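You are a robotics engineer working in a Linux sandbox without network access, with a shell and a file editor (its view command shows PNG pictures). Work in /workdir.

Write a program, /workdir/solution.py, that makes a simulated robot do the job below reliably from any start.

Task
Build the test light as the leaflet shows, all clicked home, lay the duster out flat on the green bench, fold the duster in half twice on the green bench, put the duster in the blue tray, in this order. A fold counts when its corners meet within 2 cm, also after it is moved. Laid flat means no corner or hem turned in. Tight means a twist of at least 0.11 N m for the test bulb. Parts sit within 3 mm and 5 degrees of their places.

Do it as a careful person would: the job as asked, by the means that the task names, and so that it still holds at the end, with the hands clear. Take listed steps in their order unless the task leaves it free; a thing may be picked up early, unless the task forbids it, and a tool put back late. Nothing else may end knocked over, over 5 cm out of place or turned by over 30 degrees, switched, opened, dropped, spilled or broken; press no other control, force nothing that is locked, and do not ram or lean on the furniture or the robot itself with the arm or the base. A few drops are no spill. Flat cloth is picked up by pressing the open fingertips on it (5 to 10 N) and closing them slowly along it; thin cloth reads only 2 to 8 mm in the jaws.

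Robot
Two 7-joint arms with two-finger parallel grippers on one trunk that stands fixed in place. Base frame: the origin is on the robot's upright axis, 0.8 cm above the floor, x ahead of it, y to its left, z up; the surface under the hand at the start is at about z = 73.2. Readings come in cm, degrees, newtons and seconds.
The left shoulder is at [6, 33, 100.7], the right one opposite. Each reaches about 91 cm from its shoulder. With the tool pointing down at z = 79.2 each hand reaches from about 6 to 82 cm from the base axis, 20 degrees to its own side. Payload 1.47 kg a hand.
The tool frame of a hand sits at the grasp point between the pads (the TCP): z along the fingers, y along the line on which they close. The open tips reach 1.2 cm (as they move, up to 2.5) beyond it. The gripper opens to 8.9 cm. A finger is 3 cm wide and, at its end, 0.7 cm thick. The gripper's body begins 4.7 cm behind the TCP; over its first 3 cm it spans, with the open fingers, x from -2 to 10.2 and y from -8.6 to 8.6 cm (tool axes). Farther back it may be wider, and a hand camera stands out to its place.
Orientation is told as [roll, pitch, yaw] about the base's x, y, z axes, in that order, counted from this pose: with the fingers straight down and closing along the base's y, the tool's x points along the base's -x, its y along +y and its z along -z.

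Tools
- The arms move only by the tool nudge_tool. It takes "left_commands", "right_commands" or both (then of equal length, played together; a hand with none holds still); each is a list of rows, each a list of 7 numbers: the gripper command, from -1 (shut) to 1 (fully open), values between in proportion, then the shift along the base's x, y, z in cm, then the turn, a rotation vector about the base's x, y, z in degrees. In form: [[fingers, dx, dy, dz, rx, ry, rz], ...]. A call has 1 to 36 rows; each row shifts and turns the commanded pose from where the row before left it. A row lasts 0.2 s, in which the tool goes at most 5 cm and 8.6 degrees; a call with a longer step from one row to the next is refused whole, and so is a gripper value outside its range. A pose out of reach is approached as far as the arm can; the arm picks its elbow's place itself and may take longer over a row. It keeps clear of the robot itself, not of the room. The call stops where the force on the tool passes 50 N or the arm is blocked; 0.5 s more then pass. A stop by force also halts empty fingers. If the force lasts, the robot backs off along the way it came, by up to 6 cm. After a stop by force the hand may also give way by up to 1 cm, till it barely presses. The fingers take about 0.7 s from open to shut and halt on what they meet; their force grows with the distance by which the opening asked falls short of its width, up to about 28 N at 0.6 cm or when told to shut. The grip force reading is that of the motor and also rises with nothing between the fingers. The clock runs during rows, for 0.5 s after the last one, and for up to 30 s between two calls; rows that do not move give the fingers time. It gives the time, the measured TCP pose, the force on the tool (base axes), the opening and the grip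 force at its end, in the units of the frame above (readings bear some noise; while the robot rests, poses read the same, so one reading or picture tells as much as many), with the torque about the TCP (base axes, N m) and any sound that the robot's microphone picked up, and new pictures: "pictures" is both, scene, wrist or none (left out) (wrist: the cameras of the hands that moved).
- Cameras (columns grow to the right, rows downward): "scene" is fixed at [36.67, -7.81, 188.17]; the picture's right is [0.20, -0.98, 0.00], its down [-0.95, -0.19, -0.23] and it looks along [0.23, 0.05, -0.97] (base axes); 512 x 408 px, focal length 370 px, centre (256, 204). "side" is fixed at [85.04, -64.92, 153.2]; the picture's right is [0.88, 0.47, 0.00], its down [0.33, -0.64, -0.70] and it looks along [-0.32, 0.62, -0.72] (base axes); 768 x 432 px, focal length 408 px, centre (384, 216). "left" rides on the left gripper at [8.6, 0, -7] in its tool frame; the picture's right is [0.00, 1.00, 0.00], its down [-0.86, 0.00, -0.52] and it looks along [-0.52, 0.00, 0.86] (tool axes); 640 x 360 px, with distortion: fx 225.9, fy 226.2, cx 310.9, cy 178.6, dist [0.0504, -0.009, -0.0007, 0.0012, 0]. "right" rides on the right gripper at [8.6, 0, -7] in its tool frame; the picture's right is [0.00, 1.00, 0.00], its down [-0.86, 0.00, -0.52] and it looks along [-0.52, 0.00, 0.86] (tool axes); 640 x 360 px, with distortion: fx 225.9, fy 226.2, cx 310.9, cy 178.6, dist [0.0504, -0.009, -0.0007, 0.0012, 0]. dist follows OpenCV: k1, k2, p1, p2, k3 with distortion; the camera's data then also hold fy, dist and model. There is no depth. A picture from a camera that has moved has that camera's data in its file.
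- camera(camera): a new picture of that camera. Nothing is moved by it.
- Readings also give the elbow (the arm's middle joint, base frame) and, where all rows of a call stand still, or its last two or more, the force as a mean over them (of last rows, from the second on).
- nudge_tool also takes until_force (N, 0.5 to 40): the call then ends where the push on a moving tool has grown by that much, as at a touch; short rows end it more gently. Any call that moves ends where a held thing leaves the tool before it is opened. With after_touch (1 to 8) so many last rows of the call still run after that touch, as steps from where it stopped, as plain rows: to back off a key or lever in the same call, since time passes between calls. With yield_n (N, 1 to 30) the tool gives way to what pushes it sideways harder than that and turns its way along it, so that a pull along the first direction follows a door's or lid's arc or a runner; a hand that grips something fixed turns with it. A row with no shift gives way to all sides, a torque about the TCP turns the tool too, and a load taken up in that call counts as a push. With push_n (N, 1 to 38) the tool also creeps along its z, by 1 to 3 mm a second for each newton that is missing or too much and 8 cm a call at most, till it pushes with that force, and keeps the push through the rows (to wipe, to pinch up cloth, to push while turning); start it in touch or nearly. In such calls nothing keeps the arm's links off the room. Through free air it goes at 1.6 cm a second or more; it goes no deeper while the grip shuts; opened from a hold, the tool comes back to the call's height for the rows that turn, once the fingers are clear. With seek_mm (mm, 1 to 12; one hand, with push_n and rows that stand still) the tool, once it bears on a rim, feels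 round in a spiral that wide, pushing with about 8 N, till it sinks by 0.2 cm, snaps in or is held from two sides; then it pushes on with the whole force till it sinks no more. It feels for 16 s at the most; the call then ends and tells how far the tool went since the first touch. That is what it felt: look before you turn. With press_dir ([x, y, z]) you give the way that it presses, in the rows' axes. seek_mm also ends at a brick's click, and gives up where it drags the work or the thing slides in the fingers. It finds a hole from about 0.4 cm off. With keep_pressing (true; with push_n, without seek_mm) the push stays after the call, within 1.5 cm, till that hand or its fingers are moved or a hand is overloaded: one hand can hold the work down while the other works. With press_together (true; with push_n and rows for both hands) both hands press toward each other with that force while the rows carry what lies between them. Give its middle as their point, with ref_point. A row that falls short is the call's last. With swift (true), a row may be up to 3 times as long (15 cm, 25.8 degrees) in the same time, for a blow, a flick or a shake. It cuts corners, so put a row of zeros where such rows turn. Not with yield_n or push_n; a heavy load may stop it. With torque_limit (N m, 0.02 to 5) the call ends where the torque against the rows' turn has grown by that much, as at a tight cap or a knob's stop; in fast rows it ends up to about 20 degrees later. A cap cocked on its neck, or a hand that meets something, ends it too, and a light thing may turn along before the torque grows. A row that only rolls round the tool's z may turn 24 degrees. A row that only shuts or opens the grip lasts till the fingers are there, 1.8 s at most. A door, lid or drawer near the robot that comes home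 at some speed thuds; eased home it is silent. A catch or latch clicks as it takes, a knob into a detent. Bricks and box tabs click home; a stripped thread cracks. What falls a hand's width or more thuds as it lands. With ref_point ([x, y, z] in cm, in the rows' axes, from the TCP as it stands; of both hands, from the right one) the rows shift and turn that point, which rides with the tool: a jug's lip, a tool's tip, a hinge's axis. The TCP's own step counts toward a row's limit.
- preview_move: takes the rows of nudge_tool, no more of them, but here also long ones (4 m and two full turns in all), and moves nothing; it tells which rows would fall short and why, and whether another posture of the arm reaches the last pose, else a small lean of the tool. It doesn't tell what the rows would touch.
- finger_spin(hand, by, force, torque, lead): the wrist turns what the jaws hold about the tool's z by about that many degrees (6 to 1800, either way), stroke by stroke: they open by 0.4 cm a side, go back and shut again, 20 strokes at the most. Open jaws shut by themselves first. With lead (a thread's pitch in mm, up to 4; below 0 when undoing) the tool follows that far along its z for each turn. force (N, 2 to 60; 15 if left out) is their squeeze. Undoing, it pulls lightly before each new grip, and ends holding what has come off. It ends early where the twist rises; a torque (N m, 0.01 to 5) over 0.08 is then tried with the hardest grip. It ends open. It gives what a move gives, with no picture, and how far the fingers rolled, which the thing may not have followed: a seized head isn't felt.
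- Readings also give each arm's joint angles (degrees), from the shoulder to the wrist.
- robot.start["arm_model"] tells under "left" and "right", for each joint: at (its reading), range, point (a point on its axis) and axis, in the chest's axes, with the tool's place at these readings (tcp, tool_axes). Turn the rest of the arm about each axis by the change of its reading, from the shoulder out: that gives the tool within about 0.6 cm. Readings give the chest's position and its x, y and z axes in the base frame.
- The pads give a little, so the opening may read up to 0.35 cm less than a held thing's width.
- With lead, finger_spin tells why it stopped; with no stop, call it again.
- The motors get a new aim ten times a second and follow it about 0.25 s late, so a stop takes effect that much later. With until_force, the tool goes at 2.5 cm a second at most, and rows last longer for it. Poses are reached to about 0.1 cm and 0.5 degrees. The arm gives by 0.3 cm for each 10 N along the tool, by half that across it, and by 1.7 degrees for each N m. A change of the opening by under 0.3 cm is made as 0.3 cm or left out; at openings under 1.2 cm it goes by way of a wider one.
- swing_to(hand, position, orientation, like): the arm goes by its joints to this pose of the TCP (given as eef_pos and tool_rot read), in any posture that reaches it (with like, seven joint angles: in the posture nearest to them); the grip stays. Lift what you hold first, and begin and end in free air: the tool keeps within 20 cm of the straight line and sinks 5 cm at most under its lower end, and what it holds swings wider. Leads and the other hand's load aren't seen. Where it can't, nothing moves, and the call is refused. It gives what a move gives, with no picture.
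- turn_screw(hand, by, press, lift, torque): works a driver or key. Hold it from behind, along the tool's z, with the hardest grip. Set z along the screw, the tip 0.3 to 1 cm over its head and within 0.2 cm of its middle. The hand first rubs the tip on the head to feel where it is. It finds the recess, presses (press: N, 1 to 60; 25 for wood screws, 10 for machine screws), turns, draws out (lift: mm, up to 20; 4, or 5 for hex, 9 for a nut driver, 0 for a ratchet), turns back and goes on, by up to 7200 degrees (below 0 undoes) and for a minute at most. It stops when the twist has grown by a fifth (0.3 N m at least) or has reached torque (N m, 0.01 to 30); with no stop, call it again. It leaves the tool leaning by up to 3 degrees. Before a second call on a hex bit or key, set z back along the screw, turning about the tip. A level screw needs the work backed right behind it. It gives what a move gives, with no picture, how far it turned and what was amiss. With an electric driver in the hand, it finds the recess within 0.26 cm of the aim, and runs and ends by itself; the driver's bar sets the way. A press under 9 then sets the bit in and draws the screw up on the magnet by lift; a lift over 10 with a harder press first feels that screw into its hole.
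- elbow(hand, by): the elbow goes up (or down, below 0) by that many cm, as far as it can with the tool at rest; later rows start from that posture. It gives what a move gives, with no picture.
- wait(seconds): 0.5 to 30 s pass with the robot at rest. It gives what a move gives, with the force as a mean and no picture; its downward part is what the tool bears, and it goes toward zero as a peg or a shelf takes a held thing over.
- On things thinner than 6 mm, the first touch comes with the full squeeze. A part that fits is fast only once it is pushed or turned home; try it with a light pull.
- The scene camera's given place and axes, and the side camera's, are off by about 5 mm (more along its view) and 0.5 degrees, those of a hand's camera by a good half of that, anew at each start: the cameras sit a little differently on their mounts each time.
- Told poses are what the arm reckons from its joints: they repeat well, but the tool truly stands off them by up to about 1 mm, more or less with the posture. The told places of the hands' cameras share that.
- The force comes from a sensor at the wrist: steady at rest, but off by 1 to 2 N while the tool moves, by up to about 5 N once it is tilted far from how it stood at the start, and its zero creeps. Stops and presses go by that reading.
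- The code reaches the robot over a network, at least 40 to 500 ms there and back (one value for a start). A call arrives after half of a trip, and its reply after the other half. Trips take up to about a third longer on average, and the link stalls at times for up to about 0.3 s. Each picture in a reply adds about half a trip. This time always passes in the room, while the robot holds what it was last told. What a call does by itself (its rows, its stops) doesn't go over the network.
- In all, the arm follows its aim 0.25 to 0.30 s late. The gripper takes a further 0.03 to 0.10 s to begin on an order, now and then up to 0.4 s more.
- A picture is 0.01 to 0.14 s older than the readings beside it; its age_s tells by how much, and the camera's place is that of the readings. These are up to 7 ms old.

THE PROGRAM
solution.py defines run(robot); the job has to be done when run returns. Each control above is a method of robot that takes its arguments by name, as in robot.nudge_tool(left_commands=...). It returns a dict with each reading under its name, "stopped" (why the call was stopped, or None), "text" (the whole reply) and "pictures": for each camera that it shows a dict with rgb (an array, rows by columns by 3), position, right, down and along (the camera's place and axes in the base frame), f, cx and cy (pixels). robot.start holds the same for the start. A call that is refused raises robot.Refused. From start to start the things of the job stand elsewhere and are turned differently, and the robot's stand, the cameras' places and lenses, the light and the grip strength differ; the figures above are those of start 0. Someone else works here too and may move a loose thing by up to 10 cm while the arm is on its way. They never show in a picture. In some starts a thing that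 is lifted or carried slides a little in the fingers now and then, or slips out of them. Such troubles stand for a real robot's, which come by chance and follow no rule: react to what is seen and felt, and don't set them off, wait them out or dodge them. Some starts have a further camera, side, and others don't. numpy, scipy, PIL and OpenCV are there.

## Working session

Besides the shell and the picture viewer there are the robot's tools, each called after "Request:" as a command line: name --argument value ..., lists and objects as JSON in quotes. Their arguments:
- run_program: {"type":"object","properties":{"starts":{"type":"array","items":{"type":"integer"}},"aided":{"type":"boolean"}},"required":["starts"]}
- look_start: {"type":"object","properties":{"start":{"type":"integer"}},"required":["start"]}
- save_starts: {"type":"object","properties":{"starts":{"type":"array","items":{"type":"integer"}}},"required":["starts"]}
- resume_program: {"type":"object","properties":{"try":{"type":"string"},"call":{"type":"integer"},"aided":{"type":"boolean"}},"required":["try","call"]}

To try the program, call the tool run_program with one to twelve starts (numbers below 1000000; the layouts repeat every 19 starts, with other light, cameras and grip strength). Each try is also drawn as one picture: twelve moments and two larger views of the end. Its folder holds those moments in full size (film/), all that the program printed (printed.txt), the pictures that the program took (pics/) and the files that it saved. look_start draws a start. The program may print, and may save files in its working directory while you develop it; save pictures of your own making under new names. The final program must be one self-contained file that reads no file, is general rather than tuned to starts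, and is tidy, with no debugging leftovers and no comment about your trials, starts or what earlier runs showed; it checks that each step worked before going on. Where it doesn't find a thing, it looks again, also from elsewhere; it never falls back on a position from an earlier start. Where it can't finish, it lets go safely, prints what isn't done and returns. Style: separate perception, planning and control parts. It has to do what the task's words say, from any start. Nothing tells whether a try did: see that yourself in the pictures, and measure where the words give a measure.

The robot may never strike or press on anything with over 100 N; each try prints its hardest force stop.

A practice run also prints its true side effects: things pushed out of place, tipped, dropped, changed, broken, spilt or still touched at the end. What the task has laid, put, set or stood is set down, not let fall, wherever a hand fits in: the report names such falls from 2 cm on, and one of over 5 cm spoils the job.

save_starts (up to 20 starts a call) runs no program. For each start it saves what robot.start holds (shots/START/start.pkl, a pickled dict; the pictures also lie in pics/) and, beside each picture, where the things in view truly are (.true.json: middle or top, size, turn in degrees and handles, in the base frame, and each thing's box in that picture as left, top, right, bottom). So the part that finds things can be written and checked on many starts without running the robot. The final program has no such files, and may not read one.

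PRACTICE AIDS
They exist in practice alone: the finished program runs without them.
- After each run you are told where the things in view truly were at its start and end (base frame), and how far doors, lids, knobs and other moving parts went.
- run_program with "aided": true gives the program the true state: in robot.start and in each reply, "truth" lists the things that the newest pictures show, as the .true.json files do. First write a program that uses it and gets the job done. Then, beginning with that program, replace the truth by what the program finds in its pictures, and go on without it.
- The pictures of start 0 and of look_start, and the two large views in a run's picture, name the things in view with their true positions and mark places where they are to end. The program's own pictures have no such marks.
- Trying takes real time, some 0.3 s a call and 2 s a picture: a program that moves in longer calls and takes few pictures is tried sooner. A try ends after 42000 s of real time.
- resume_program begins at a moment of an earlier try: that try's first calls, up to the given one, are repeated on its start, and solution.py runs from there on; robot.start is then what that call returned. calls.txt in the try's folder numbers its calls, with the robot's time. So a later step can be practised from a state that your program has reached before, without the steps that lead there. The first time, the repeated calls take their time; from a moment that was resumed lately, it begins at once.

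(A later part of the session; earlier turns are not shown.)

Request:
resume_program --try "017_start0" --call 62 --aided true

```text
start 0: the program ran to its end; ended at 124 s after 20 calls; force stops 0; side effects: wl bulb is still touched; picture: runs/025_start0/film.png
truly, at the start (base frame, cm): skirt ring middle [49.9, 7.2, 74.1], turned -20.0 degrees; bulb holder middle [47.7, -13.7, 75.2], turned -111.0 degrees; test bulb middle [46.7, -5.9, 75.1], turned -150.0 degrees; switch module middle [41.1, -17.2, 74.4], turned -87.0 degrees; fuse bridge middle [73.8, -14.7, 73.9], turned 166.0 degrees; pilot neon middle [56.5, 2.7, 73.9], turned -66.0 degrees; probe terminal middle [74.8, -7.2, 73.9], turned -104.0 degrees; duster middle [63.7, 20.2, 75.1], its own corners [[54.6, 23.7, 73.3], [59.8, 17.1, 73.3], [67.5, 6.4, 74.4], [69.7, 28.3, 73.3]], 32% lying open; green bench top [69.8, -27.5, 73.2], turned -94.0 degrees; blue tray top [60.3, 47.0, 73.6], turned -94.0 degrees; solder reel middle [55.4, -38.4, 77.5], turned -94.0 degrees; folded beige shorts middle [52.0, -40.7, 75.6], turned -93.0 degrees; folded beige shorts middle [50.0, -42.1, 74.0], turned -96.0 degrees; red tape middle [48.3, -46.4, 77.4], turned -94.0 degrees
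truly, at the end (base frame, cm): skirt ring middle [59.1, -2.8, 78.1], turned -19.0 degrees; bulb holder middle [59.1, -2.9, 77.4], turned 163.0 degrees; test bulb middle [60.3, -2.3, 84.9], turned -142.0 degrees; switch module middle [41.1, -17.2, 74.4], turned -87.0 degrees; fuse bridge middle [73.8, -14.7, 73.9], turned 166.0 degrees; pilot neon middle [56.5, 2.7, 73.9], turned -66.0 degrees; probe terminal middle [74.8, -7.2, 73.9], turned -104.0 degrees; duster middle [63.7, 20.2, 75.1], its own corners [[54.6, 23.7, 73.3], [59.8, 17.1, 73.3], [67.5, 6.4, 74.4], [69.7, 28.3, 73.3]], 32% lying open; green bench top [69.8, -27.5, 73.2], turned -94.0 degrees; blue tray top [60.3, 47.0, 73.6], turned -94.0 degrees; leaflet middle [93.1, -8.1, 86.5], turned -97.0 degrees; blue tray middle [60.3, 47.0, 74.6], turned -94.0 degrees; solder reel middle [55.4, -38.4, 77.5], turned -94.0 degrees; folded beige shorts middle [52.0, -40.7, 75.6], turned -93.0 degrees; folded beige shorts middle [50.0, -42.1, 74.0], turned -96.0 degrees
```

```bash
cd /workdir && cut -c1-170 $(ls -d runs/*|tail -1)/log.txt
```

```text
   6 open [ 0.03  5.45 11.44] 120.2 F [-0.1 -0.2 -0.2] T 0.0  
  10 grip [ 0.02  5.48 11.22] 130.1 F [ 0.2 -0.4  0.2] T 0.0  B 8.7 -142.0 H 4.2 163.0 rel 55.0
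  11 pull [ 0.05  5.51 11.39] 130.1 F [-3.1 -1.1 -0.2] T 0.01  
  12 pull [ 0.13  5.54 11.64] 130.0 F [-2.1 -2.  -1.7] T 0.0  
  14 pull [ 0.13  5.58 11.88] 130.0 F [-3.6 -2.6 -2.3] T 0.0  
  15 pull [ 0.19  5.59 12.06] 130.1 F [-6.3 -3.6 -2.7] T 0.0  
  16 pull [ 0.55  5.78 12.7 ] 130.0 F [ 0.2 -0.4 -0.4] T 0.01  
  17 pull [ 0.75  5.91 13.02] 130.0 F [-0.2 -0.1 -0.5] T 0.01  
  18 pull [ 0.82  5.91 13.26] 130.0 F [ 0.  -0.2 -0.8] T 0.0  
  19 pull [ 0.97  5.99 13.59] 130.0 F [ 0.  -0.4 -0.6] T 0.0  
  20 pull [ 1.06  6.12 13.92] 130.0 F [ 0.2 -0.4 -0.6] T -0.01  
  21 pull [ 1.13  6.1  14.19] 130.0 F [-0.1 -0.2 -0.7] T -0.01  
  22 end [ 1.13  6.1  14.19] 130.0 F [-0.1 -0.2 -0.7] T -0.01  B 11.7 -142.0 H 4.2 163.0 rel 55.0
```

```bash
cd /workdir && cat > dev/e3.py <<'E'
def run(robot):
    L,l,r,rep,rel=setup(robot)
    r.move(raised(r.pose,8),shifted(r.pose,[0,-25,12]))
    pos=lambda n:apply(inverse(r.frame),TRUTH[n]['centre'])
    for name,w,z in (('holder',2.0,6.2),('ring',3.9,5.8)):
        R=attitude(l.outward([0,5.5]))
        l.swing(tipp([0,5.5,12],R,w)); l.fingers(w,w); l.move(tipp([0,5.48,z+.2],R,w))
        for i in range(11):
            d=np.r_[[0,5.48]-l.pose[:2,3]-heading(l.outward(l.pose[:2,3]))*.2*(l.read('wrist_force')[2]>2),-.4]
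            x=l.play([l.row(np.eye(4),pose_of(d/2))]*2); log(name,l.pose[:3,3],l.read('wrist_force'),heard(x))
            if l.read('wrist_force')[2]>36: break
        x=l.fingers(*[w]*8,push_n=1,yield_n=1); log('ease',l.read('wrist_force'),heard(x))
        x=l.move(raised(l.pose,4)); l.view(); log(heard(x),pos('bulb holder'),pos('skirt ring'))
E
./build.sh dev/e3h.py dev/e3.py; tail -1 runs/025_start0/calls.txt
```

```text
82 124.1 s camera
```

Request:
resume_program --try "025_start0" --call 82 --aided true

```text
start 0: the program ran to its end; ended at 162 s after 34 calls; force stops 0; side effects: wl bulb is still touched; picture: runs/026_start0/film.png
truly, at the start (base frame, cm): skirt ring middle [49.9, 7.2, 74.1], turned -20.0 degrees; bulb holder middle [47.7, -13.7, 75.2], turned -111.0 degrees; test bulb middle [46.7, -5.9, 75.1], turned -150.0 degrees; switch module middle [41.1, -17.2, 74.4], turned -87.0 degrees; fuse bridge middle [73.8, -14.7, 73.9], turned 166.0 degrees; pilot neon middle [56.5, 2.7, 73.9], turned -66.0 degrees; probe terminal middle [74.8, -7.2, 73.9], turned -104.0 degrees; duster middle [63.7, 20.2, 75.1], its own corners [[54.6, 23.7, 73.3], [59.8, 17.1, 73.3], [67.5, 6.4, 74.4], [69.7, 28.3, 73.3]], 32% lying open; green bench top [69.8, -27.5, 73.2], turned -94.0 degrees; blue tray top [60.3, 47.0, 73.6], turned -94.0 degrees; solder reel middle [55.4, -38.4, 77.5], turned -94.0 degrees; folded beige shorts middle [52.0, -40.7, 75.6], turned -93.0 degrees; folded beige shorts middle [50.0, -42.1, 74.0], turned -96.0 degrees; red tape middle [48.3, -46.4, 77.4], turned -94.0 degrees
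truly, at the end (base frame, cm): skirt ring middle [59.1, -2.8, 78.1], turned -18.0 degrees; bulb holder middle [59.1, -2.9, 77.4], turned 163.0 degrees; test bulb middle [58.5, -27.2, 96.9], turned -141.0 degrees; switch module middle [41.1, -17.2, 74.4], turned -87.0 degrees; fuse bridge middle [73.8, -14.7, 73.9], turned 166.0 degrees; pilot neon middle [56.5, 2.7, 73.9], turned -66.0 degrees; probe terminal middle [74.8, -7.2, 73.9], turned -104.0 degrees; duster middle [63.7, 20.2, 75.1], its own corners [[54.6, 23.7, 73.3], [59.8, 17.1, 73.3], [67.5, 6.4, 74.4], [69.7, 28.3, 73.3]], 32% lying open; green bench top [69.8, -27.5, 73.2], turned -94.0 degrees; blue tray top [60.3, 47.0, 73.6], turned -94.0 degrees; solder reel middle [55.4, -38.4, 77.5], turned -94.0 degrees; folded beige shorts middle [52.0, -40.7, 75.6], turned -93.0 degrees; folded beige shorts middle [50.0, -42.1, 74.0], turned -96.0 degrees; red tape middle [48.3, -46.4, 77.4], turned -94.0 degrees; leaflet middle [93.1, -8.1, 86.5], turned -97.0 degrees; dish middle [73.4, -45.8, 74.3], turned -94.0 degrees
```

```bash
cd /workdir && cut -c1-170 $(ls -d runs/*|tail -1)/log.txt
```

```text
  31 holder [0.   5.47 8.78] [-1.1  0.6  3.3] 
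  32 holder [-0.01  5.48  8.78] [-1.5  1.   8. ] 
  34 holder [-0.03  5.49  8.78] [ 1.1 -0.8 11.8] 
  36 holder [-0.04  5.51  8.77] [ 1.3 -0.9 16.1] 
  37 holder [-0.04  5.52  8.77] [ 0.9 -0.6 20.8] 
  39 holder [-0.05  5.52  8.76] [ 0.1 -0.3 25.3] 
  40 holder [-0.06  5.52  8.75] [-1.2  1.2 30.8] 
  43 holder [-0.07  5.51  8.78] [-0.3  0.7 35.5] 
  45 holder [-0.06  5.51  8.76] [-2.9  2.2 40.6] 
  47    # 14 nudge_tool STOPPED stopped in row 5 (left hand): the held thing left the tool; the commanded pose is now the measured one
  47 ease [ 0.1 -0.1  0.2] 
  48  [0.   5.47 4.2 ] [-0.01  5.57  4.9 ]
  53 ring [0.08 5.5  8.26] [-0.3 -0.7  2.8] 
  54 ring [0.06 5.5  8.25] [ 0.4 -0.5  6.7] 
  56 ring [0.01 5.48 8.23] [ 1.5 -0.5 13. ] 
  58 ring [-0.08  5.61  8.22] [ 1.6 -0.8 14.7] 
  60 ring [-0.16  5.49  8.24] [-1.3  1.6 21.8] 
  62 ring [-0.17  5.48  8.23] [-3.2  2.7 27.1] 
  63 ring [-0.15  5.5   8.21] [-7.   4.  33.2] 
  66 ring [-0.1   5.53  8.09] [-10.1   5.5  40.4] 
  68    # 28 nudge_tool STOPPED stopped in row 4 (left hand): the held thing left the tool; the commanded pose is now the measured one
  68 ease [ 0.  -0.1 -0.1] 
  70  [0.   5.47 4.2 ] [-0.01  5.57  4.9 ]
```

```bash
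cd /workdir && sed -n 86,98p runs/023_start0/calls.txt | tr '\n' ';'; cat > dev/e3.py <<'E'
def run(robot):
    L,l,r,rep,rel=setup(robot)
    rep('open',r.fingers(6,6))
    r.swing(pose_of([0,5.48,16],attitude(130))); r.move(pose_of([0,5.48,10.9],attitude(130))); rep('grip',r.fingers(4.8,0,0),1)
    for i in range(16):
        d=np.r_[([0,5.48]-r.pose[:2,3])*.5+heading(r.outward(r.pose[:2,3]))*.1*(r.read('wrist_force')[2]<-2),.2]
        x=rep('pull',rel(d/2,0,2))
        if heard(x): break
    rep('end',x,1)
E
./build.sh dev/e3h.py dev/e3.py
```

```text
86 134.3 s nudge_tool;87 136.5 s nudge_tool;88 136.6 s camera;89 138.2 s nudge_tool;90 139.8 s nudge_tool;91 141.1 s nudge_tool;92 141.2 s camera;93 143.8 s nudge_tool;94 145.4 s nudge_tool;95 145.5 s camera;96 147.2 s nudge_tool;97 148.4 s nudge_tool;98 148.5 s camera;
```

Request:
resume_program --try "023_start0" --call 92 --aided true

```text
start 0: the program ran to its end; ended at 152 s after 12 calls; force stops 0; side effects: wl bulb is still touched; picture: runs/027_start0/film.png
truly, at the start (base frame, cm): skirt ring middle [49.9, 7.2, 74.1], turned -20.0 degrees; bulb holder middle [47.7, -13.7, 75.2], turned -111.0 degrees; test bulb middle [46.7, -5.9, 75.1], turned -150.0 degrees; switch module middle [41.1, -17.2, 74.4], turned -87.0 degrees; fuse bridge middle [73.8, -14.7, 73.9], turned 166.0 degrees; pilot neon middle [56.5, 2.7, 73.9], turned -66.0 degrees; probe terminal middle [74.8, -7.2, 73.9], turned -104.0 degrees; duster middle [63.7, 20.2, 75.1], its own corners [[54.6, 23.7, 73.3], [59.8, 17.1, 73.3], [67.5, 6.4, 74.4], [69.7, 28.3, 73.3]], 32% lying open; green bench top [69.8, -27.5, 73.2], turned -94.0 degrees; blue tray top [60.3, 47.0, 73.6], turned -94.0 degrees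; solder reel middle [55.4, -38.4, 77.5], turned -94.0 degrees; folded beige shorts middle [52.0, -40.7, 75.6], turned -93.0 degrees; folded beige shorts middle [50.0, -42.1, 74.0], turned -96.0 degrees; red tape middle [48.3, -46.4, 77.4], turned -94.0 degrees
truly, at the end (base frame, cm): skirt ring middle [59.2, -2.7, 78.5], turned -39.0 degrees; bulb holder middle [59.2, -2.8, 77.8], turned 143.0 degrees; test bulb middle [59.2, -2.8, 82.0], turned -103.0 degrees; switch module middle [41.1, -17.2, 74.4], turned -87.0 degrees; fuse bridge middle [73.8, -14.7, 73.9], turned 166.0 degrees; pilot neon middle [56.5, 2.7, 73.9], turned -66.0 degrees; probe terminal middle [74.8, -7.2, 73.9], turned -104.0 degrees; duster middle [63.7, 20.2, 75.1], its own corners [[54.6, 23.7, 73.3], [59.8, 17.1, 73.3], [67.5, 6.4, 74.4], [69.7, 28.3, 73.3]], 32% lying open; green bench top [69.8, -27.5, 73.2], turned -94.0 degrees; blue tray top [60.3, 47.0, 73.6], turned -94.0 degrees; blue tray middle [60.3, 47.0, 74.6], turned -94.0 degrees; leaflet middle [93.1, -8.1, 86.5], turned -97.0 degrees; solder reel middle [55.4, -38.4, 77.5], turned -94.0 degrees; folded beige shorts middle [52.0, -40.7, 75.6], turned -93.0 degrees; folded beige shorts middle [50.0, -42.1, 74.0], turned -96.0 degrees
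```

```bash
cd /workdir && cut -c1-170 $(ls -d runs/*|tail -1)/log.txt
```

```text
  40 open [-0.02  5.51 10.96] 50.0 F [-0.1 -0.2 -0.3] T 0.01  
  45 grip [ 0.    5.46 10.9 ] 130.0 F [-0.1 -0.3 -0.2] T 0.0  B 8.4 -103.0 H 4.2 143.0 rel 114.0
  46 pull [-0.01  5.45 10.9 ] 130.0 F [ 1.3  0.5 -4.6] T 0.0  
  47 pull [ 0.09  5.56 11.3 ] 130.0 F [ 0.2 -1.  -1.6] T 0.0 heard: pop 
  48 end [ 0.09  5.56 11.3 ] 130.0 F [ 0.2 -1.  -1.6] T 0.0 heard: pop B 8.8 -103.0 H 4.6 143.0 rel 114.0
```

```bash
cd /workdir
cat > dev/e4.py <<'E'
def run(robot):
    L,l,r,F=rig(robot); D=[]
    for p in ([-17,22],[16,-8],[-2,-14],[17,14]):
        R=attitude(r.outward(p))
        r.swing(tipp([*p,16],R,1.5)); r.fingers(1.5,1.5); c=tipp([*p,.1],R,1.5); r.move(raised(c,1)); r.move(c)
        u=np.r_[heading(r.outward(p)),0]; v=np.cross(UP,u)
        for d in [0*u,-.6*UP-.3*u,-.6*UP-.3*u,-.5*UP-.2*u,.3*v,-.6*v,.3*v,.3*u,-.6*u,.3*u,.5*UP+.2*u,.6*UP+.3*u,.6*UP+.3*u]:
            c2=shifted(c,d); x=r.play([r.row(c,c2)]+[r.row(c,c)]*3); c=c2
            e=c[:3,3]-r.pose[:3,3]; f=F[:3,:3].T@r.read('mean force')
            D.append(dict(c=F@c,m=F@r.pose,f=r.read('mean force'),t=r.read('ft_torque'),q=r.read('joint angles')))
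            log('%.0f'%length(np.array(p)-r.shoulder[:2]),np.array([e@u,e@v,e[2]]),np.array([f@u,f@v,f[2]]),turn_vector(c[:3,:3]@r.pose[:3,:3].T)@v)
            if x['stopped']: break
        r.commanded=None; r.move(raised(r.pose,15))
    pickle.dump(D,open('D.pkl','wb'))
E
./build.sh dev/e4.py
```

```text
(no output)
```

Request:
run_program --starts '[0]' --aided true

```text
start 0: the program crashed; ended at 0 s after 1 calls; force stops 0; side effects: none; picture: runs/028_start0/film.png
truly, at the start (base frame, cm): skirt ring middle [49.9, 7.2, 74.1], turned -20.0 degrees; bulb holder middle [47.7, -13.7, 75.2], turned -111.0 degrees; test bulb middle [46.7, -5.9, 75.1], turned -150.0 degrees; switch module middle [41.1, -17.2, 74.4], turned -87.0 degrees; fuse bridge middle [73.8, -14.7, 73.9], turned 166.0 degrees; pilot neon middle [56.5, 2.7, 73.9], turned -66.0 degrees; probe terminal middle [74.8, -7.2, 73.9], turned -104.0 degrees; duster middle [63.7, 20.2, 75.1], its own corners [[54.6, 23.7, 73.3], [59.8, 17.1, 73.3], [67.5, 6.4, 74.4], [69.7, 28.3, 73.3]], 32% lying open; green bench top [69.8, -27.5, 73.2], turned -94.0 degrees; blue tray top [60.3, 47.0, 73.6], turned -94.0 degrees; solder reel middle [55.4, -38.4, 77.5], turned -94.0 degrees; folded beige shorts middle [52.0, -40.7, 75.6], turned -93.0 degrees; folded beige shorts middle [50.0, -42.1, 74.0], turned -96.0 degrees; red tape middle [48.3, -46.4, 77.4], turned -94.0 degrees
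truly, at the end (base frame, cm): skirt ring middle [49.9, 7.2, 74.1], turned -20.0 degrees; bulb holder middle [47.7, -13.7, 75.2], turned -111.0 degrees; test bulb middle [46.7, -5.9, 75.1], turned -150.0 degrees; switch module middle [41.1, -17.2, 74.4], turned -87.0 degrees; fuse bridge middle [73.8, -14.7, 73.9], turned 166.0 degrees; pilot neon middle [56.5, 2.7, 73.9], turned -66.0 degrees; probe terminal middle [74.8, -7.2, 73.9], turned -104.0 degrees; duster middle [63.7, 20.2, 75.1], its own corners [[54.6, 23.7, 73.3], [59.8, 17.1, 73.3], [67.5, 6.4, 74.4], [69.7, 28.3, 73.3]], 32% lying open; green bench top [69.8, -27.5, 73.2], turned -94.0 degrees; blue tray top [60.3, 47.0, 73.6], turned -94.0 degrees; solder reel middle [55.4, -38.4, 77.5], turned -94.0 degrees; folded beige shorts middle [52.0, -40.7, 75.6], turned -93.0 degrees; folded beige shorts middle [50.0, -42.1, 74.0], turned -96.0 degrees; red tape middle [48.3, -46.4, 77.4], turned -94.0 degrees
Traceback (most recent call last):
  File "solution.py", line 383, in run
    r.swing(tipp([*p,16],R,1.5)); r.fingers(1.5,1.5); c=tipp([*p,.1],R,1.5); r.move(raised(c,1)); r.move(c)
    ~~~~~~~^^^^^^^^^^^^^^^^^^^^^
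  File "solution.py", line 315, in swing
    reply = self.link.call("swing_to", hand=self.side, position=target[:3, 3].tolist(),
  File "solution.py", line 346, in _logged
    try: r=_call(self,name,**kw)
           ~~~~~^^^^^^^^^^^^^^^^
  File "solution.py", line 225, in call
    raise Mishap(f"{name} was refused: {refusal}") from None
<run_path>.Mishap: swing_to was refused: it found no way there; nothing moved
```

```bash
cd /workdir && cut -c1-70 $(ls -d runs/*|tail -1)/log.txt
```

```text
   0    # 1 swing_to was refused: it found no way there; nothing moved
```

```bash
cd /workdir && grep -n "swing" dev/e1.py dev/e2.py runs/012_start0/solution.py | cut -c1-220 | head; sed -i 's/^    L,l,r,F=rig(robot); D=\[\]/    L,l,r,F=rig(robot); D=[]; r.swing(pose_of(r.pose[:3,3],attitude(r.outward(r.pose[:3,3]))))/; s/r.swing(tipp(\[\*p,16\],R,1.5))/r.move(tipp([*p,16],R,1.5))/' dev/e4.py; ./build.sh dev/e4.py
```

```text
dev/e1.py:5:        t=time.time(); c=L.reading['clock']; h.swing(p); log('swing',h.side,h.arm.solve((F@p)[None])[0][0],h.read('joint angles'),h.pose[:3,3]-p[:3,3],L.reading['clock']-c,time.time()-t)
dev/e2.py:11:    def pick(P,w): r.move(pose_of(at_height(r.aim[:3,3],18),r.aim[:3,:3])); r.swing(raised(P,15)); r.move(raised(P,3),opening=min(w+1.6,8.88)); r.move(P,step=1,until_force=6); r.fingers(w+.5,0,0)
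runs/012_start0/solution.py:311:    def swing(self, pose):
runs/012_start0/solution.py:315:        reply = self.link.call("swing_to", hand=self.side, position=target[:3, 3].tolist(),
runs/012_start0/solution.py:379:    r.swing(pose_of([-15,-10,25],attitude(30)))
runs/012_start0/solution.py:380:    l.swing(pose_of([-2,24,12],attitude(100,heading(-80)*30)))
runs/012_start0/solution.py:381:    def pick(P,w): r.swing(raised(P,14)); r.move(raised(P,4),opening=min(w+2,8.88)); r.move(P,step=1,until_force=6); r.fingers(w+.5,0,0)
```

Request:
run_program --starts '[0]' --aided true

```text
start 0: the program ran to its end; ended at 107 s after 73 calls; force stops 0; side effects: none; picture: runs/029_start0/film.png
truly, at the start (base frame, cm): skirt ring middle [49.9, 7.2, 74.1], turned -20.0 degrees; bulb holder middle [47.7, -13.7, 75.2], turned -111.0 degrees; test bulb middle [46.7, -5.9, 75.1], turned -150.0 degrees; switch module middle [41.1, -17.2, 74.4], turned -87.0 degrees; fuse bridge middle [73.8, -14.7, 73.9], turned 166.0 degrees; pilot neon middle [56.5, 2.7, 73.9], turned -66.0 degrees; probe terminal middle [74.8, -7.2, 73.9], turned -104.0 degrees; duster middle [63.7, 20.2, 75.1], its own corners [[54.6, 23.7, 73.3], [59.8, 17.1, 73.3], [67.5, 6.4, 74.4], [69.7, 28.3, 73.3]], 32% lying open; green bench top [69.8, -27.5, 73.2], turned -94.0 degrees; blue tray top [60.3, 47.0, 73.6], turned -94.0 degrees; solder reel middle [55.4, -38.4, 77.5], turned -94.0 degrees; folded beige shorts middle [52.0, -40.7, 75.6], turned -93.0 degrees; folded beige shorts middle [50.0, -42.1, 74.0], turned -96.0 degrees; red tape middle [48.3, -46.4, 77.4], turned -94.0 degrees
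truly, at the end (base frame, cm): skirt ring middle [49.9, 7.2, 74.1], turned -20.0 degrees; bulb holder middle [47.7, -13.7, 75.2], turned -111.0 degrees; test bulb middle [46.7, -5.9, 75.1], turned -150.0 degrees; switch module middle [41.1, -17.2, 74.4], turned -87.0 degrees; fuse bridge middle [74.0, -14.5, 74.3], turned 165.0 degrees; pilot neon middle [56.5, 2.7, 73.9], turned -66.0 degrees; probe terminal middle [74.8, -7.2, 73.9], turned -104.0 degrees; duster middle [63.7, 20.2, 75.1], its own corners [[54.6, 23.7, 73.3], [59.8, 17.1, 73.3], [67.5, 6.4, 74.4], [69.7, 28.3, 73.3]], 32% lying open; green bench top [69.8, -27.5, 73.2], turned -94.0 degrees; blue tray top [60.3, 47.0, 73.6], turned -94.0 degrees; leaflet middle [93.1, -8.1, 86.5], turned -97.0 degrees; solder reel middle [55.4, -38.4, 77.5], turned -94.0 degrees; folded beige shorts middle [52.0, -40.7, 75.6], turned -93.0 degrees; folded beige shorts middle [50.0, -42.1, 74.0], turned -96.0 degrees
```

```bash
cd /workdir && cut -c1-70 $(ls -d runs/*|tail -1)/log.txt
```

```text
   8 61 [  5.78   4.12 -19.13] [ 0.02 -0.05 -0.02] 0.00568632027072311
   9 61 [  5.75   4.24 -19.09] [ 0.   -0.02 -0.17] 0.00568632027072311
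  10 61 [  5.78   4.24 -19.1 ] [ 0.08 -0.04 -0.13] 0.00577358673329373
  11 61 [  5.75   4.23 -19.11] [ 0.1  -0.03 -0.17] 0.0
  12 61 [  5.76   4.25 -19.12] [ 0.11 -0.11 -0.08] 0.00568632027072311
  13 61 [  5.77   4.15 -19.12] [ 0.08  0.1  -0.21] 0.0
  14 61 [  5.81   4.2  -19.14] [ 0.04 -0.17 -0.21] 0.00568632027072311
  15 61 [  5.79   4.18 -19.14] [-0.08 -0.06 -0.13] 0.00568632027072311
  16 61 [  5.78   4.19 -19.14] [ 0.12 -0.1  -0.19] 0.09989219595441232
  16 61 [  5.8    4.17 -19.15] [-0.01  0.03 -0.12] 0.00568632027072311
  17 61 [  5.8    4.19 -19.15] [ 0.11  0.02 -0.12] 0.09989219595441232
  18 61 [  5.78   4.17 -19.16] [ 0.09 -0.11 -0.25] 0.00568632027072311
  19 61 [  5.8    4.23 -19.15] [ 0.05 -0.03 -0.19] 0.00577358673329373
  27 70 [0.07 0.1  0.07] [-1.42 -0.86  3.32] -0.0999039446709226
  28 70 [-0.21  0.08 -0.53] [ 1.24 -0.65  8.74] 0.3000956180968009
  29 70 [-0.49  0.07 -1.14] [ 3.58 -0.76 14.42] 0.8002691702545909
  30 70 [-0.67  0.04 -1.63] [ 3.81 -0.79 19.38] 1.100402509953352
  31 70 [-0.66  0.31 -1.62] [ 3.98 -3.39 19.41] 1.100668504638554
  32 70 [-0.66 -0.17 -1.63] [ 4.08  1.3  19.14] 1.0999993293680672
  33 70 [-0.65  0.05 -1.64] [ 4.06 -0.5  19.06] 1.100402509953352
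  34 70 [-0.38  0.05 -1.62] [-2.42 -0.67 21.85] 0.5004042663389265
  35 70 [-0.89  0.05 -1.66] [ 9.69 -0.73 17.21] 1.5004013307536546
  36 70 [-0.61  0.05 -1.64] [ 3.02 -0.75 20.08] 1.100402509953352
  37 70 [-0.43  0.06 -1.14] [ 3.72 -0.77 14.62] 0.8004033900063574
  38 70 [-0.14  0.07 -0.53] [ 1.29 -0.58  9.19] 0.300269990340775
  39 70 [0.15 0.11 0.07] [-1.41 -0.69  3.31] -0.09972935853979656
  45 51 [-0.07 -0.12  0.09] [0.22 0.26 1.99] -0.20061438747309984
  46 51 [-0.36 -0.13 -0.5 ] [ 0.06  0.06 11.46] 0.09969204803793821
  47 51 [-0.65 -0.14 -1.1 ] [ 0.59 -0.09 20.37] 0.19938394470274318
  48 51 [-0.85 -0.14 -1.6 ] [-0.25  0.87 28.49] 0.299383529307798
  50 51 [-0.85  0.12 -1.59] [-0.33 -2.45 28.7 ] 0.2984591003152509
  51 51 [-0.84 -0.35 -1.62] [-0.17  3.52 28.55] 0.5006590746508467
  52 51 [-0.83 -0.1  -1.62] [-0.12  0.37 28.55] 0.4999991908001009
  53 51 [-0.55 -0.12 -1.62] [-6.7   0.03 31.76] 0.09977946803271401
  54 51 [-1.1  -0.1  -1.65] [ 4.25  0.88 25.97] 0.999998381587877
  55 51 [-0.83 -0.11 -1.63] [ 0.29  0.09 27.86] 0.4997787218173792
  56 51 [-0.63 -0.09 -1.13] [ 0.7   1.02 20.34] 0.29999951448084927
  57 51 [-0.34 -0.1  -0.53] [ 2.4   0.31 10.37] 0.29999951448084927
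  58 51 [-0.   -0.08  0.07] [-0.39  0.24  2.93] -0.09999968458402726
  64 80 [  9.11   3.86 -14.41] [ 0.01 -0.14 -0.15] 0.19606152844319139
  65 80 [  9.12   3.84 -14.39] [ 0.14  0.06 -0.21] -0.0038401092264471
  66 80 [  9.1    3.86 -14.4 ] [ 0.06 -0.14 -0.16] -0.0038401092264471
  67 80 [  9.14   3.81 -14.41] [ 0.09 -0.06 -0.27] -0.0038401092264471
  67 80 [  9.09   3.88 -14.41] [-0.02 -0.24 -0.23] -0.0038401092264471
  68 80 [  9.09   3.84 -14.41] [ 0.02 -0.12 -0.15] -0.0038401092264471
  69 80 [  9.11   3.81 -14.4 ] [-0.01 -0.13 -0.33] -0.0038401092264471
  70 80 [  9.14   3.87 -14.33] [ 0.07 -0.12 -0.21] -0.0038401092264471
  71 80 [  9.14   3.84 -14.36] [ 0.17 -0.12 -0.16] -0.0038401092264471
  72 80 [  9.16   3.79 -14.35] [-0.09 -0.28 -0.27] -0.0038401092264471
  73 80 [  9.1    3.87 -14.37] [-0.1  -0.16 -0.18] -0.0038401092264471
  74 80 [  9.09   3.85 -14.42] [-0.11 -0.32 -0.17] -0.0038401092264471
  75 80 [  9.08   3.81 -14.34] [-0.2  -0.25 -0.12] 0.19606152844319139
```

```bash
cd /workdir && cat > dev/t2.py <<'E'
import sys; sys.path.insert(0,'/workdir/dev')
from lib import *
D=pickle.load(open('runs/029_start0/D.pkl','rb'))[13:39]
st=pickle.load(open('shots/0/start.pkl','rb')); A=Arm(st,'right')
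rows=[];ys=[]
for k,d in enumerate(D):
    T,P,X=A.chain(d['q'][None]); J=np.concatenate([np.cross(X[0],T[0,:3,3]-P[0]),X[0]],1).T
    tau=J.T@np.r_[d['f'],d['t']*100]
    e=np.r_[d['m'][:3,3]-d['c'][:3,3],np.radians(turn_vector(d['m'][:3,:3]@d['c'][:3,:3].T))]
    W=np.array([1,1,1,20,20,20.])
    off=np.zeros((6,12)); off[:,6*(k//13):6*(k//13)+6]=np.eye(6)
    rows.append(np.c_[J*tau,off]*W[:,None]); ys.append(e*W)
    if k%13 in(3,7,8,4): print(tau/100,d['q'])
M=np.concatenate(rows); y=np.concatenate(ys)
x=np.linalg.lstsq(M,y,rcond=None)[0]; print('K Nm/rad',1/x[:7]/100); print((M@x-y).reshape(-1,6).std(0))
for grp in ([[0,1,2,3],[4,5,6]],[[0,1],[2,3],[4,5,6]]):
    M2=np.c_[np.stack([M[:,g].sum(1) for g in grp],1),M[:,7:]]; x=np.linalg.lstsq(M2,y,rcond=None)[0]; print(1/x[:len(grp)]/100,(M2@x-y).reshape(-1,6).std(0))
E
python dev/t2.py
```

```text
[ -0.54 -14.28  -0.3   -9.21  -0.18  -2.3   -0.01] [12.1 60.7  1.4 59.  -1.7 59.3  0.7]
[ -2.3  -14.34  -1.82  -9.29  -0.72  -2.32  -0.06] [12.3 60.7  1.2 59.  -1.9 59.3  0.9]
[ -0.45 -14.21  -0.26  -7.81  -0.18  -0.67  -0.02] [12.1 61.6  1.4 57.3 -1.7 60.8  0.6]
[ -0.49 -14.39  -0.26 -10.57  -0.18  -3.77  -0.01] [12.1 59.8  1.4 60.7 -1.8 58.   0.7]
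[  0.43 -13.99   0.68  -8.87   0.1   -1.69   0.02] [ 10.7  26.6   1.7 119.7  -1.7  33.4   1.7]
[ -1.18 -14.13  -1.21  -8.94  -0.29  -1.68  -0.07] [ 11.1  26.6   1.5 119.7  -2.1  33.4   2.2]
[  0.02 -14.01   0.2   -6.75  -0.01  -0.27  -0.  ] [ 10.6  26.7   1.8 119.5  -1.7  33.7   1.6]
[  0.43 -14.01   0.72 -10.45   0.1   -2.86   0.01] [ 10.4  26.2   1.9 120.5  -1.5  32.3   1.4]
K Nm/rad [-26302.17    500.4     452.09   9152.14    136.78    429.23    399.81]
[0.08 0.03 0.1  0.05 0.12 0.01]
[  701.87 -1830.88] [0.09 0.03 0.11 0.05 0.12 0.03]
[ 509.63 5595.88  425.35] [0.07 0.03 0.1  0.06 0.12 0.02]
```

```bash
cd /workdir && cat >> dev/e3h.py <<'E'
def force(h): return h.frame[:3,:3].T@h.read('wrist_force')
def bear(h,target,xy=None,verbose=False):
    sounds=''
    for i in range(10):
        f=force(h); miss=target-f[2]
        if abs(miss)<2 and length(f[:2])<2: break
        arm=h.pose[:3,3]-h.shoulder; d=length(arm[:2])
        give=(d*UP-arm[2]*unit(arm*[1,1,0]))*d/4.5e4
        step=-give*np.clip(miss,-9,9)+np.r_[f[:2],0]/30
        x=h.play([h.row(np.eye(4),pose_of(step/3))]*3); sounds+=heard(x)
        if verbose: log('   bear',h.pose[:3,3],force(h),heard(x))
    L=h.link; L.reading['text']+='\n'+sounds
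    return L.reading
E
cat > dev/e3.py <<'E'
def run(robot):
    L,l,r,rep,rel=setup(robot)
    mid=r.outward([0,5.5]); z=11
    r.swing(pose_of([0,5.48,16],attitude(mid)))
    for k in range(4):
        r.commanded=None; r.move(pose_of([0,5.48,z],attitude(mid+145))); r.commanded=None; r.move(pose_of([0,5.48,z],attitude(mid+145))); rep('grip',r.fingers(4.8,0,0),1)
        rep('bear',bear(r,16))
        for i in range(4):
            x=rep('turn',rel([0,0,-.36*8/360],8,9,torque_limit=0.08),1)
            if x['stopped']: break
        if x['stopped']:
            rep('bear',bear(r,20))
            for i in range(12): rep('small',rel([0,0,0],4),1)
        rep('ease',bear(r,3,verbose=True)); z=r.pose[2,3]
        rep('open',r.fingers(6,6),1)
        if x['stopped']: break
E
./build.sh dev/e3h.py dev/e3.py
```

```text
(no output)
```

Request:
resume_program --try "023_start0" --call 92 --aided true

```text
start 0: the program ran to its end; ended at 213 s after 69 calls; force stops 0; side effects: none; picture: runs/030_start0/film.png
truly, at the start (base frame, cm): skirt ring middle [49.9, 7.2, 74.1], turned -20.0 degrees; bulb holder middle [47.7, -13.7, 75.2], turned -111.0 degrees; test bulb middle [46.7, -5.9, 75.1], turned -150.0 degrees; switch module middle [41.1, -17.2, 74.4], turned -87.0 degrees; fuse bridge middle [73.8, -14.7, 73.9], turned 166.0 degrees; pilot neon middle [56.5, 2.7, 73.9], turned -66.0 degrees; probe terminal middle [74.8, -7.2, 73.9], turned -104.0 degrees; duster middle [63.7, 20.2, 75.1], its own corners [[54.6, 23.7, 73.3], [59.8, 17.1, 73.3], [67.5, 6.4, 74.4], [69.7, 28.3, 73.3]], 32% lying open; green bench top [69.8, -27.5, 73.2], turned -94.0 degrees; blue tray top [60.3, 47.0, 73.6], turned -94.0 degrees; solder reel middle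 [55.4, -38.4, 77.5], turned -94.0 degrees; folded beige shorts middle [52.0, -40.7, 75.6], turned -93.0 degrees; folded beige shorts middle [50.0, -42.1, 74.0], turned -96.0 degrees; red tape middle [48.3, -46.4, 77.4], turned -94.0 degrees
truly, at the end (base frame, cm): skirt ring middle [59.1, -2.9, 78.1], turned -78.0 degrees; bulb holder middle [59.1, -2.9, 77.4], turned 104.0 degrees; test bulb middle [59.1, -2.9, 81.1], turned 160.0 degrees; switch module middle [41.1, -17.2, 74.4], turned -87.0 degrees; fuse bridge middle [73.8, -14.7, 73.9], turned 166.0 degrees; pilot neon middle [56.5, 2.7, 73.9], turned -66.0 degrees; probe terminal middle [74.8, -7.2, 73.9], turned -104.0 degrees; duster middle [63.7, 20.2, 75.1], its own corners [[54.6, 23.7, 73.3], [59.8, 17.1, 73.3], [67.5, 6.4, 74.4], [69.7, 28.3, 73.3]], 32% lying open; green bench top [69.8, -27.5, 73.2], turned -94.0 degrees; blue tray top [60.3, 47.0, 73.6], turned -94.0 degrees; blue tray middle [60.3, 47.0, 74.6], turned -94.0 degrees; leaflet middle [93.1, -8.1, 86.5], turned -97.0 degrees; solder reel middle [55.4, -38.4, 77.5], turned -94.0 degrees; folded beige shorts middle [52.0, -40.7, 75.6], turned -93.0 degrees; folded beige shorts middle [50.0, -42.1, 74.0], turned -96.0 degrees
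```

```bash
cd /workdir && cut -c1-170 $(ls -d runs/*|tail -1)/log.txt
```

```text
   9 grip [-0.02  5.49 11.  ] 178.4 F [-0.2 -0.8 -0.4] T -0.01  B 8.4 -103.0 H 4.2 143.0 rel 114.0
  12 bear [-0.05  5.48 10.99] 178.4 F [-0.1 -1.4 16.4] T 0.02  
  16 turn [-0.06  5.45 10.88] 106.7 F [ 0.  -1.9 16.4] T 0.02  B 8.3 -174.0 H 4.2 143.0 rel 43.0
  20 turn [-0.07  5.49 10.83] 34.5 F [-1.7 -1.4 16.2] T 0.02 heard: pop B 8.2 114.0 H 4.2 143.0 rel -29.0
  24 turn [-0.09  5.49 10.73] -37.6 F [-0.4  0.3 15.7] T 0.02  B 8.2 41.0 H 4.2 142.0 rel -101.0
  28 turn [-0.01  5.54 10.64] -109.3 F [-1.4 -0.4 16.5] T 0.03  B 8.1 -30.0 H 4.2 142.0 rel -172.0
  29    bear [-0.02  5.53 10.65] [1.85 0.83 6.3 ] 
  31    bear [-0.04  5.5  10.65] [1.56 0.61 2.8 ] 
  31 ease [-0.04  5.5  10.65] -109.4 F [1.6 0.5 2.8] T 0.02  
  32 open [-0.11  5.39 10.36] -109.4 F [ 0.  -0.4 -0.3] T 0.01  B 8.1 -31.0 H 4.2 142.0 rel -173.0
  41 grip [ 0.06  5.51 10.63] 178.4 F [ 0.1 -0.3  0. ] T 0.0  B 8.1 -31.0 H 4.2 142.0 rel -173.0
  46 bear [ 0.03  5.46 10.62] 178.5 F [ 0.2 -0.5 16.9] T -0.01  
  52 turn [-0.03  5.4  10.57] 106.4 F [-1.3 -2.3 17.9] T 0.03  B 8.0 -103.0 H 4.2 142.0 rel 115.0
  56 turn [ 0.    5.47 10.52] 56.8 F [ 0.4 -0.6 -0.4] T -0.01  B 8.0 -152.0 H 4.2 142.0 rel 66.0
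  63 bear [-0.04  5.46 10.51] 56.8 F [-0.9 -0.4 21. ] T 0.0  
  65 small [-0.04  5.44 10.5 ] 53.2 F [-1.3 -0.7 21.5] T 0.14  B 8.0 -156.0 H 4.2 139.0 rel 65.0
  67 small [-0.03  5.45 10.5 ] 49.3 F [-1.5 -0.5 21.3] T 0.18  B 8.0 -160.0 H 4.2 136.0 rel 64.0
  69 small [-0.05  5.48 10.5 ] 45.0 F [-1.8 -0.4 21.3] T 0.16  B 8.0 -164.0 H 4.2 133.0 rel 63.0
  71 small [-0.12  5.5  10.5 ] 41.4 F [-1.6 -0.5 21. ] T 0.15  B 8.0 -168.0 H 4.2 131.0 rel 61.0
  73 small [-0.11  5.51 10.5 ] 37.3 F [-1.4 -0.5 21.1] T 0.19  B 7.9 -172.0 H 4.2 128.0 rel 60.0
  75 small [-0.1   5.51 10.5 ] 33.0 F [-0.8 -0.2 21. ] T 0.16  B 7.9 -176.0 H 4.2 124.0 rel 60.0
  77 small [-0.1  5.5 10.5] 29.3 F [-1.6 -0.3 21.3] T 0.17  B 7.9 -180.0 H 4.2 122.0 rel 58.0
  78 small [-0.09  5.49 10.49] 25.2 F [-1.5 -0.2 21.3] T 0.18  B 7.9 176.0 H 4.2 119.0 rel 57.0
  80 small [-0.09  5.49 10.49] 21.4 F [-1.  -0.5 21.2] T 0.17  B 7.9 172.0 H 4.2 116.0 rel 56.0
  82 small [-0.1   5.51 10.48] 17.2 F [-1.9  0.  21.3] T 0.16  B 7.9 168.0 H 4.2 113.0 rel 55.0
  84 small [-0.12  5.52 10.47] 13.0 F [-1.1 -0.4 21.2] T 0.15  B 7.9 164.0 H 4.2 109.0 rel 55.0
  85 small [-0.12  5.53 10.47] 9.0 F [-1.1 -0.2 21.1] T 0.17  B 7.9 160.0 H 4.2 105.0 rel 55.0
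  87    bear [-0.12  5.53 10.47] [ 0.99  1.67 10.3 ] 
  89    bear [-0.13  5.51 10.47] [-0.04  0.6   5.3 ] 
  90    bear [-0.15  5.5  10.48] [-0.48 -0.33  3.6 ] 
  90 ease [-0.15  5.5  10.48] 8.6 F [-0.5 -0.3  3.6] T 0.01  
  92 open [-0.15  5.49 10.48] 8.6 F [ 0.1 -0.5 -0.4] T 0.01  B 7.9 160.0 H 4.2 104.0 rel 56.0
```

```bash
cd /workdir && cat > dev/e3.py <<'E'
def run(robot):
    L,l,r,rep,rel=setup(robot)
    mid=r.outward([0,5.5]); z=10.5
    r.swing(pose_of([0,5.48,16],attitude(mid+40))); r.move(pose_of([0,5.48,z],attitude(mid+40)))
    for lift in (.08,.12,.16,.22,.3):
        r.move(pose_of([0,5.48,z-.5],attitude(mid+40))); r.move(pose_of([0,5.48,z],attitude(mid+40)))
        rep('grip',r.fingers(4.8,0,0))
        rep('lift',rel([0,0,lift/2],0,2),1)
        x=rep('open',r.fingers(6,6),1)
        if heard(x) or TRUTH['bulb holder']['centre'][2]>77.5: break
    rep('grip',r.fingers(4.8,0,0))
    if not heard(x):
        rep('bear',bear(r,36,verbose=True),1); rep('ease',bear(r,3,verbose=True))
    for i in range(8): rep('small',rel([0,0,0],2),1)
    rep('open',r.fingers(6,6),1)
E
./build.sh dev/e3h.py dev/e3.py; tail -1 runs/030_start0/calls.txt
```

```text
161 213.2 s camera
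```

Request:
resume_program --try "030_start0" --call 161 --aided true

```text
start 0: the program ran to its end; ended at 261 s after 54 calls; force stops 0; side effects: none; picture: runs/031_start0/film.png
truly, at the start (base frame, cm): skirt ring middle [49.9, 7.2, 74.1], turned -20.0 degrees; bulb holder middle [47.7, -13.7, 75.2], turned -111.0 degrees; test bulb middle [46.7, -5.9, 75.1], turned -150.0 degrees; switch module middle [41.1, -17.2, 74.4], turned -87.0 degrees; fuse bridge middle [73.8, -14.7, 73.9], turned 166.0 degrees; pilot neon middle [56.5, 2.7, 73.9], turned -66.0 degrees; probe terminal middle [74.8, -7.2, 73.9], turned -104.0 degrees; duster middle [63.7, 20.2, 75.1], its own corners [[54.6, 23.7, 73.3], [59.8, 17.1, 73.3], [67.5, 6.4, 74.4], [69.7, 28.3, 73.3]], 32% lying open; green bench top [69.8, -27.5, 73.2], turned -94.0 degrees; blue tray top [60.3, 47.0, 73.6], turned -94.0 degrees; solder reel middle [55.4, -38.4, 77.5], turned -94.0 degrees; folded beige shorts middle [52.0, -40.7, 75.6], turned -93.0 degrees; folded beige shorts middle [50.0, -42.1, 74.0], turned -96.0 degrees; red tape middle [48.3, -46.4, 77.4], turned -94.0 degrees
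truly, at the end (base frame, cm): skirt ring middle [59.2, -2.9, 78.1], turned -78.0 degrees; bulb holder middle [59.1, -2.9, 77.4], turned 104.0 degrees; test bulb middle [59.1, -2.9, 81.2], turned 160.0 degrees; switch module middle [41.1, -17.2, 74.4], turned -87.0 degrees; fuse bridge middle [73.8, -14.7, 73.9], turned 166.0 degrees; pilot neon middle [56.5, 2.7, 73.9], turned -66.0 degrees; probe terminal middle [74.8, -7.2, 73.9], turned -104.0 degrees; duster middle [63.7, 20.2, 75.1], its own corners [[54.6, 23.7, 73.3], [59.8, 17.1, 73.3], [67.5, 6.4, 74.4], [69.7, 28.3, 73.3]], 32% lying open; green bench top [69.8, -27.5, 73.2], turned -94.0 degrees; blue tray top [60.3, 47.0, 73.6], turned -94.0 degrees; blue tray middle [60.3, 47.0, 74.6], turned -94.0 degrees; leaflet middle [93.1, -8.1, 86.5], turned -97.0 degrees; solder reel middle [55.4, -38.4, 77.5], turned -94.0 degrees; folded beige shorts middle [52.0, -40.7, 75.6], turned -93.0 degrees; folded beige shorts middle [50.0, -42.1, 74.0], turned -96.0 degrees; red tape middle [48.3, -46.4, 77.4], turned -94.0 degrees
```

```bash
cd /workdir && cut -c1-170 $(ls -d runs/*|tail -1)/log.txt
```

```text
  86 grip [ 0.01  5.46 10.55] 73.5 F [-0.3 -0.5 -0.6] T 0.01  
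  88 lift [ 0.01  5.46 10.55] 73.5 F [-0.2 -0.3 -0.5] T 0.01  B 8.0 160.0 H 4.2 104.0 rel 56.0
  90 open [ 0.02  5.47 10.55] 73.5 F [-0.2 -0.5 -0.5] T 0.0  B 7.9 160.0 H 4.2 104.0 rel 56.0
  92 grip [ 0.01  5.46 10.6 ] 73.5 F [-0.1 -0.4 -0.4] T 0.01  
  95 lift [ 0.01  5.48 10.7 ] 73.5 F [-0.4 -0.5  1.3] T 0.01  B 8.1 160.0 H 4.4 104.0 rel 56.0
  97 open [ 0.02  5.49 10.72] 73.5 F [-0.1 -0.6 -0.5] T 0.01  B 8.1 160.0 H 4.4 104.0 rel 56.0
  99 grip [ 0.04  5.51 10.74] 73.5 F [-0.4 -0.6  1.4] T 0.01  
 100    bear [ 0.02  5.5  10.72] [-0.66 -0.65 10.8 ] 
 102    bear [-0.01  5.53 10.71] [-0.85 -0.76 18.5 ] 
 103    bear [-0.04  5.57 10.69] [-1.27 -0.49 26.6 ] 
 105    bear [-0.04  5.5  10.37] [-1.57 -0.51 32.3 ] heard: snap
 106    bear [-0.04  5.51 10.1 ] [ 1.09  0.18 32.  ] 
 107    bear [-0.01  5.48  9.79] [ 1.37  0.5  32.2 ] 
 109    bear [-0.03  5.47  9.51] [ 3.19  1.63 31.8 ] 
 111    bear [-0.15  5.33  8.27] [ 4.28  1.9  21.5 ] 
 113    bear [-0.15  5.33  8.24] [ 0.76 -0.85 31.8 ] 
 115    bear [-0.15  5.33  8.23] [ 0.73 -0.35 35.2 ] 
 115 bear [-0.15  5.33  8.23] 73.6 F [ 0.7 -0.4 35.2] T 0.03 heard: snap B 8.0 160.0 H 4.2 104.0 rel 56.0
 117    bear [-0.13  5.34  8.25] [ 2.11  1.35 26.  ] 
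 119    bear [-0.09  5.37  8.24] [ 1.54  0.91 18.2 ] 
 120    bear [-0.06  5.39  8.25] [1.8  1.53 8.1 ] 
 122    bear [-0.05  5.39  8.25] [-0.08 -0.31  4.  ] 
 122 ease [-0.05  5.39  8.25] 73.6 F [-0.1 -0.3  4. ] T 0.02  
 124 small [-0.06  5.39  8.26] 73.0 F [ 0. -1.  4.] T 0.72  B 8.0 160.0 H 4.2 104.0 rel 56.0
 125 small [-0.07  5.38  8.26] 71.0 F [ 1.2 -0.5  4. ] T 0.76  B 8.0 160.0 H 4.2 104.0 rel 56.0
 128 small [-0.07  5.39  8.27] 68.7 F [ 0.9 -0.2  3.6] T 0.62  B 8.0 160.0 H 4.2 104.0 rel 56.0
 130 small [-0.08  5.38  8.28] 66.6 F [ 0.6 -0.5  4.3] T 0.51  B 8.0 160.0 H 4.2 104.0 rel 56.0
 131 small [-0.11  5.33  8.28] 64.4 F [ 0.3 -0.6  4.4] T 0.46  B 8.0 160.0 H 4.2 104.0 rel 56.0
 133 small [-0.14  5.28  8.27] 62.5 F [-2.8 -1.7  5.4] T 0.52  B 8.0 160.0 H 4.2 104.0 rel 56.0
 135 small [-0.17  5.26  8.26] 60.9 F [-2.4 -1.7  5.2] T 0.59  B 8.0 160.0 H 4.2 104.0 rel 56.0
 137 small [-0.17  5.26  8.28] 58.8 F [-3.4 -3.8  6.4] T 0.66  B 8.0 160.0 H 4.2 104.0 rel 56.0
 140 open [-0.17  5.25  8.27] 58.9 F [ 0.  -0.6 -0.6] T 0.01  B 8.0 160.0 H 4.2 104.0 rel 56.0
```

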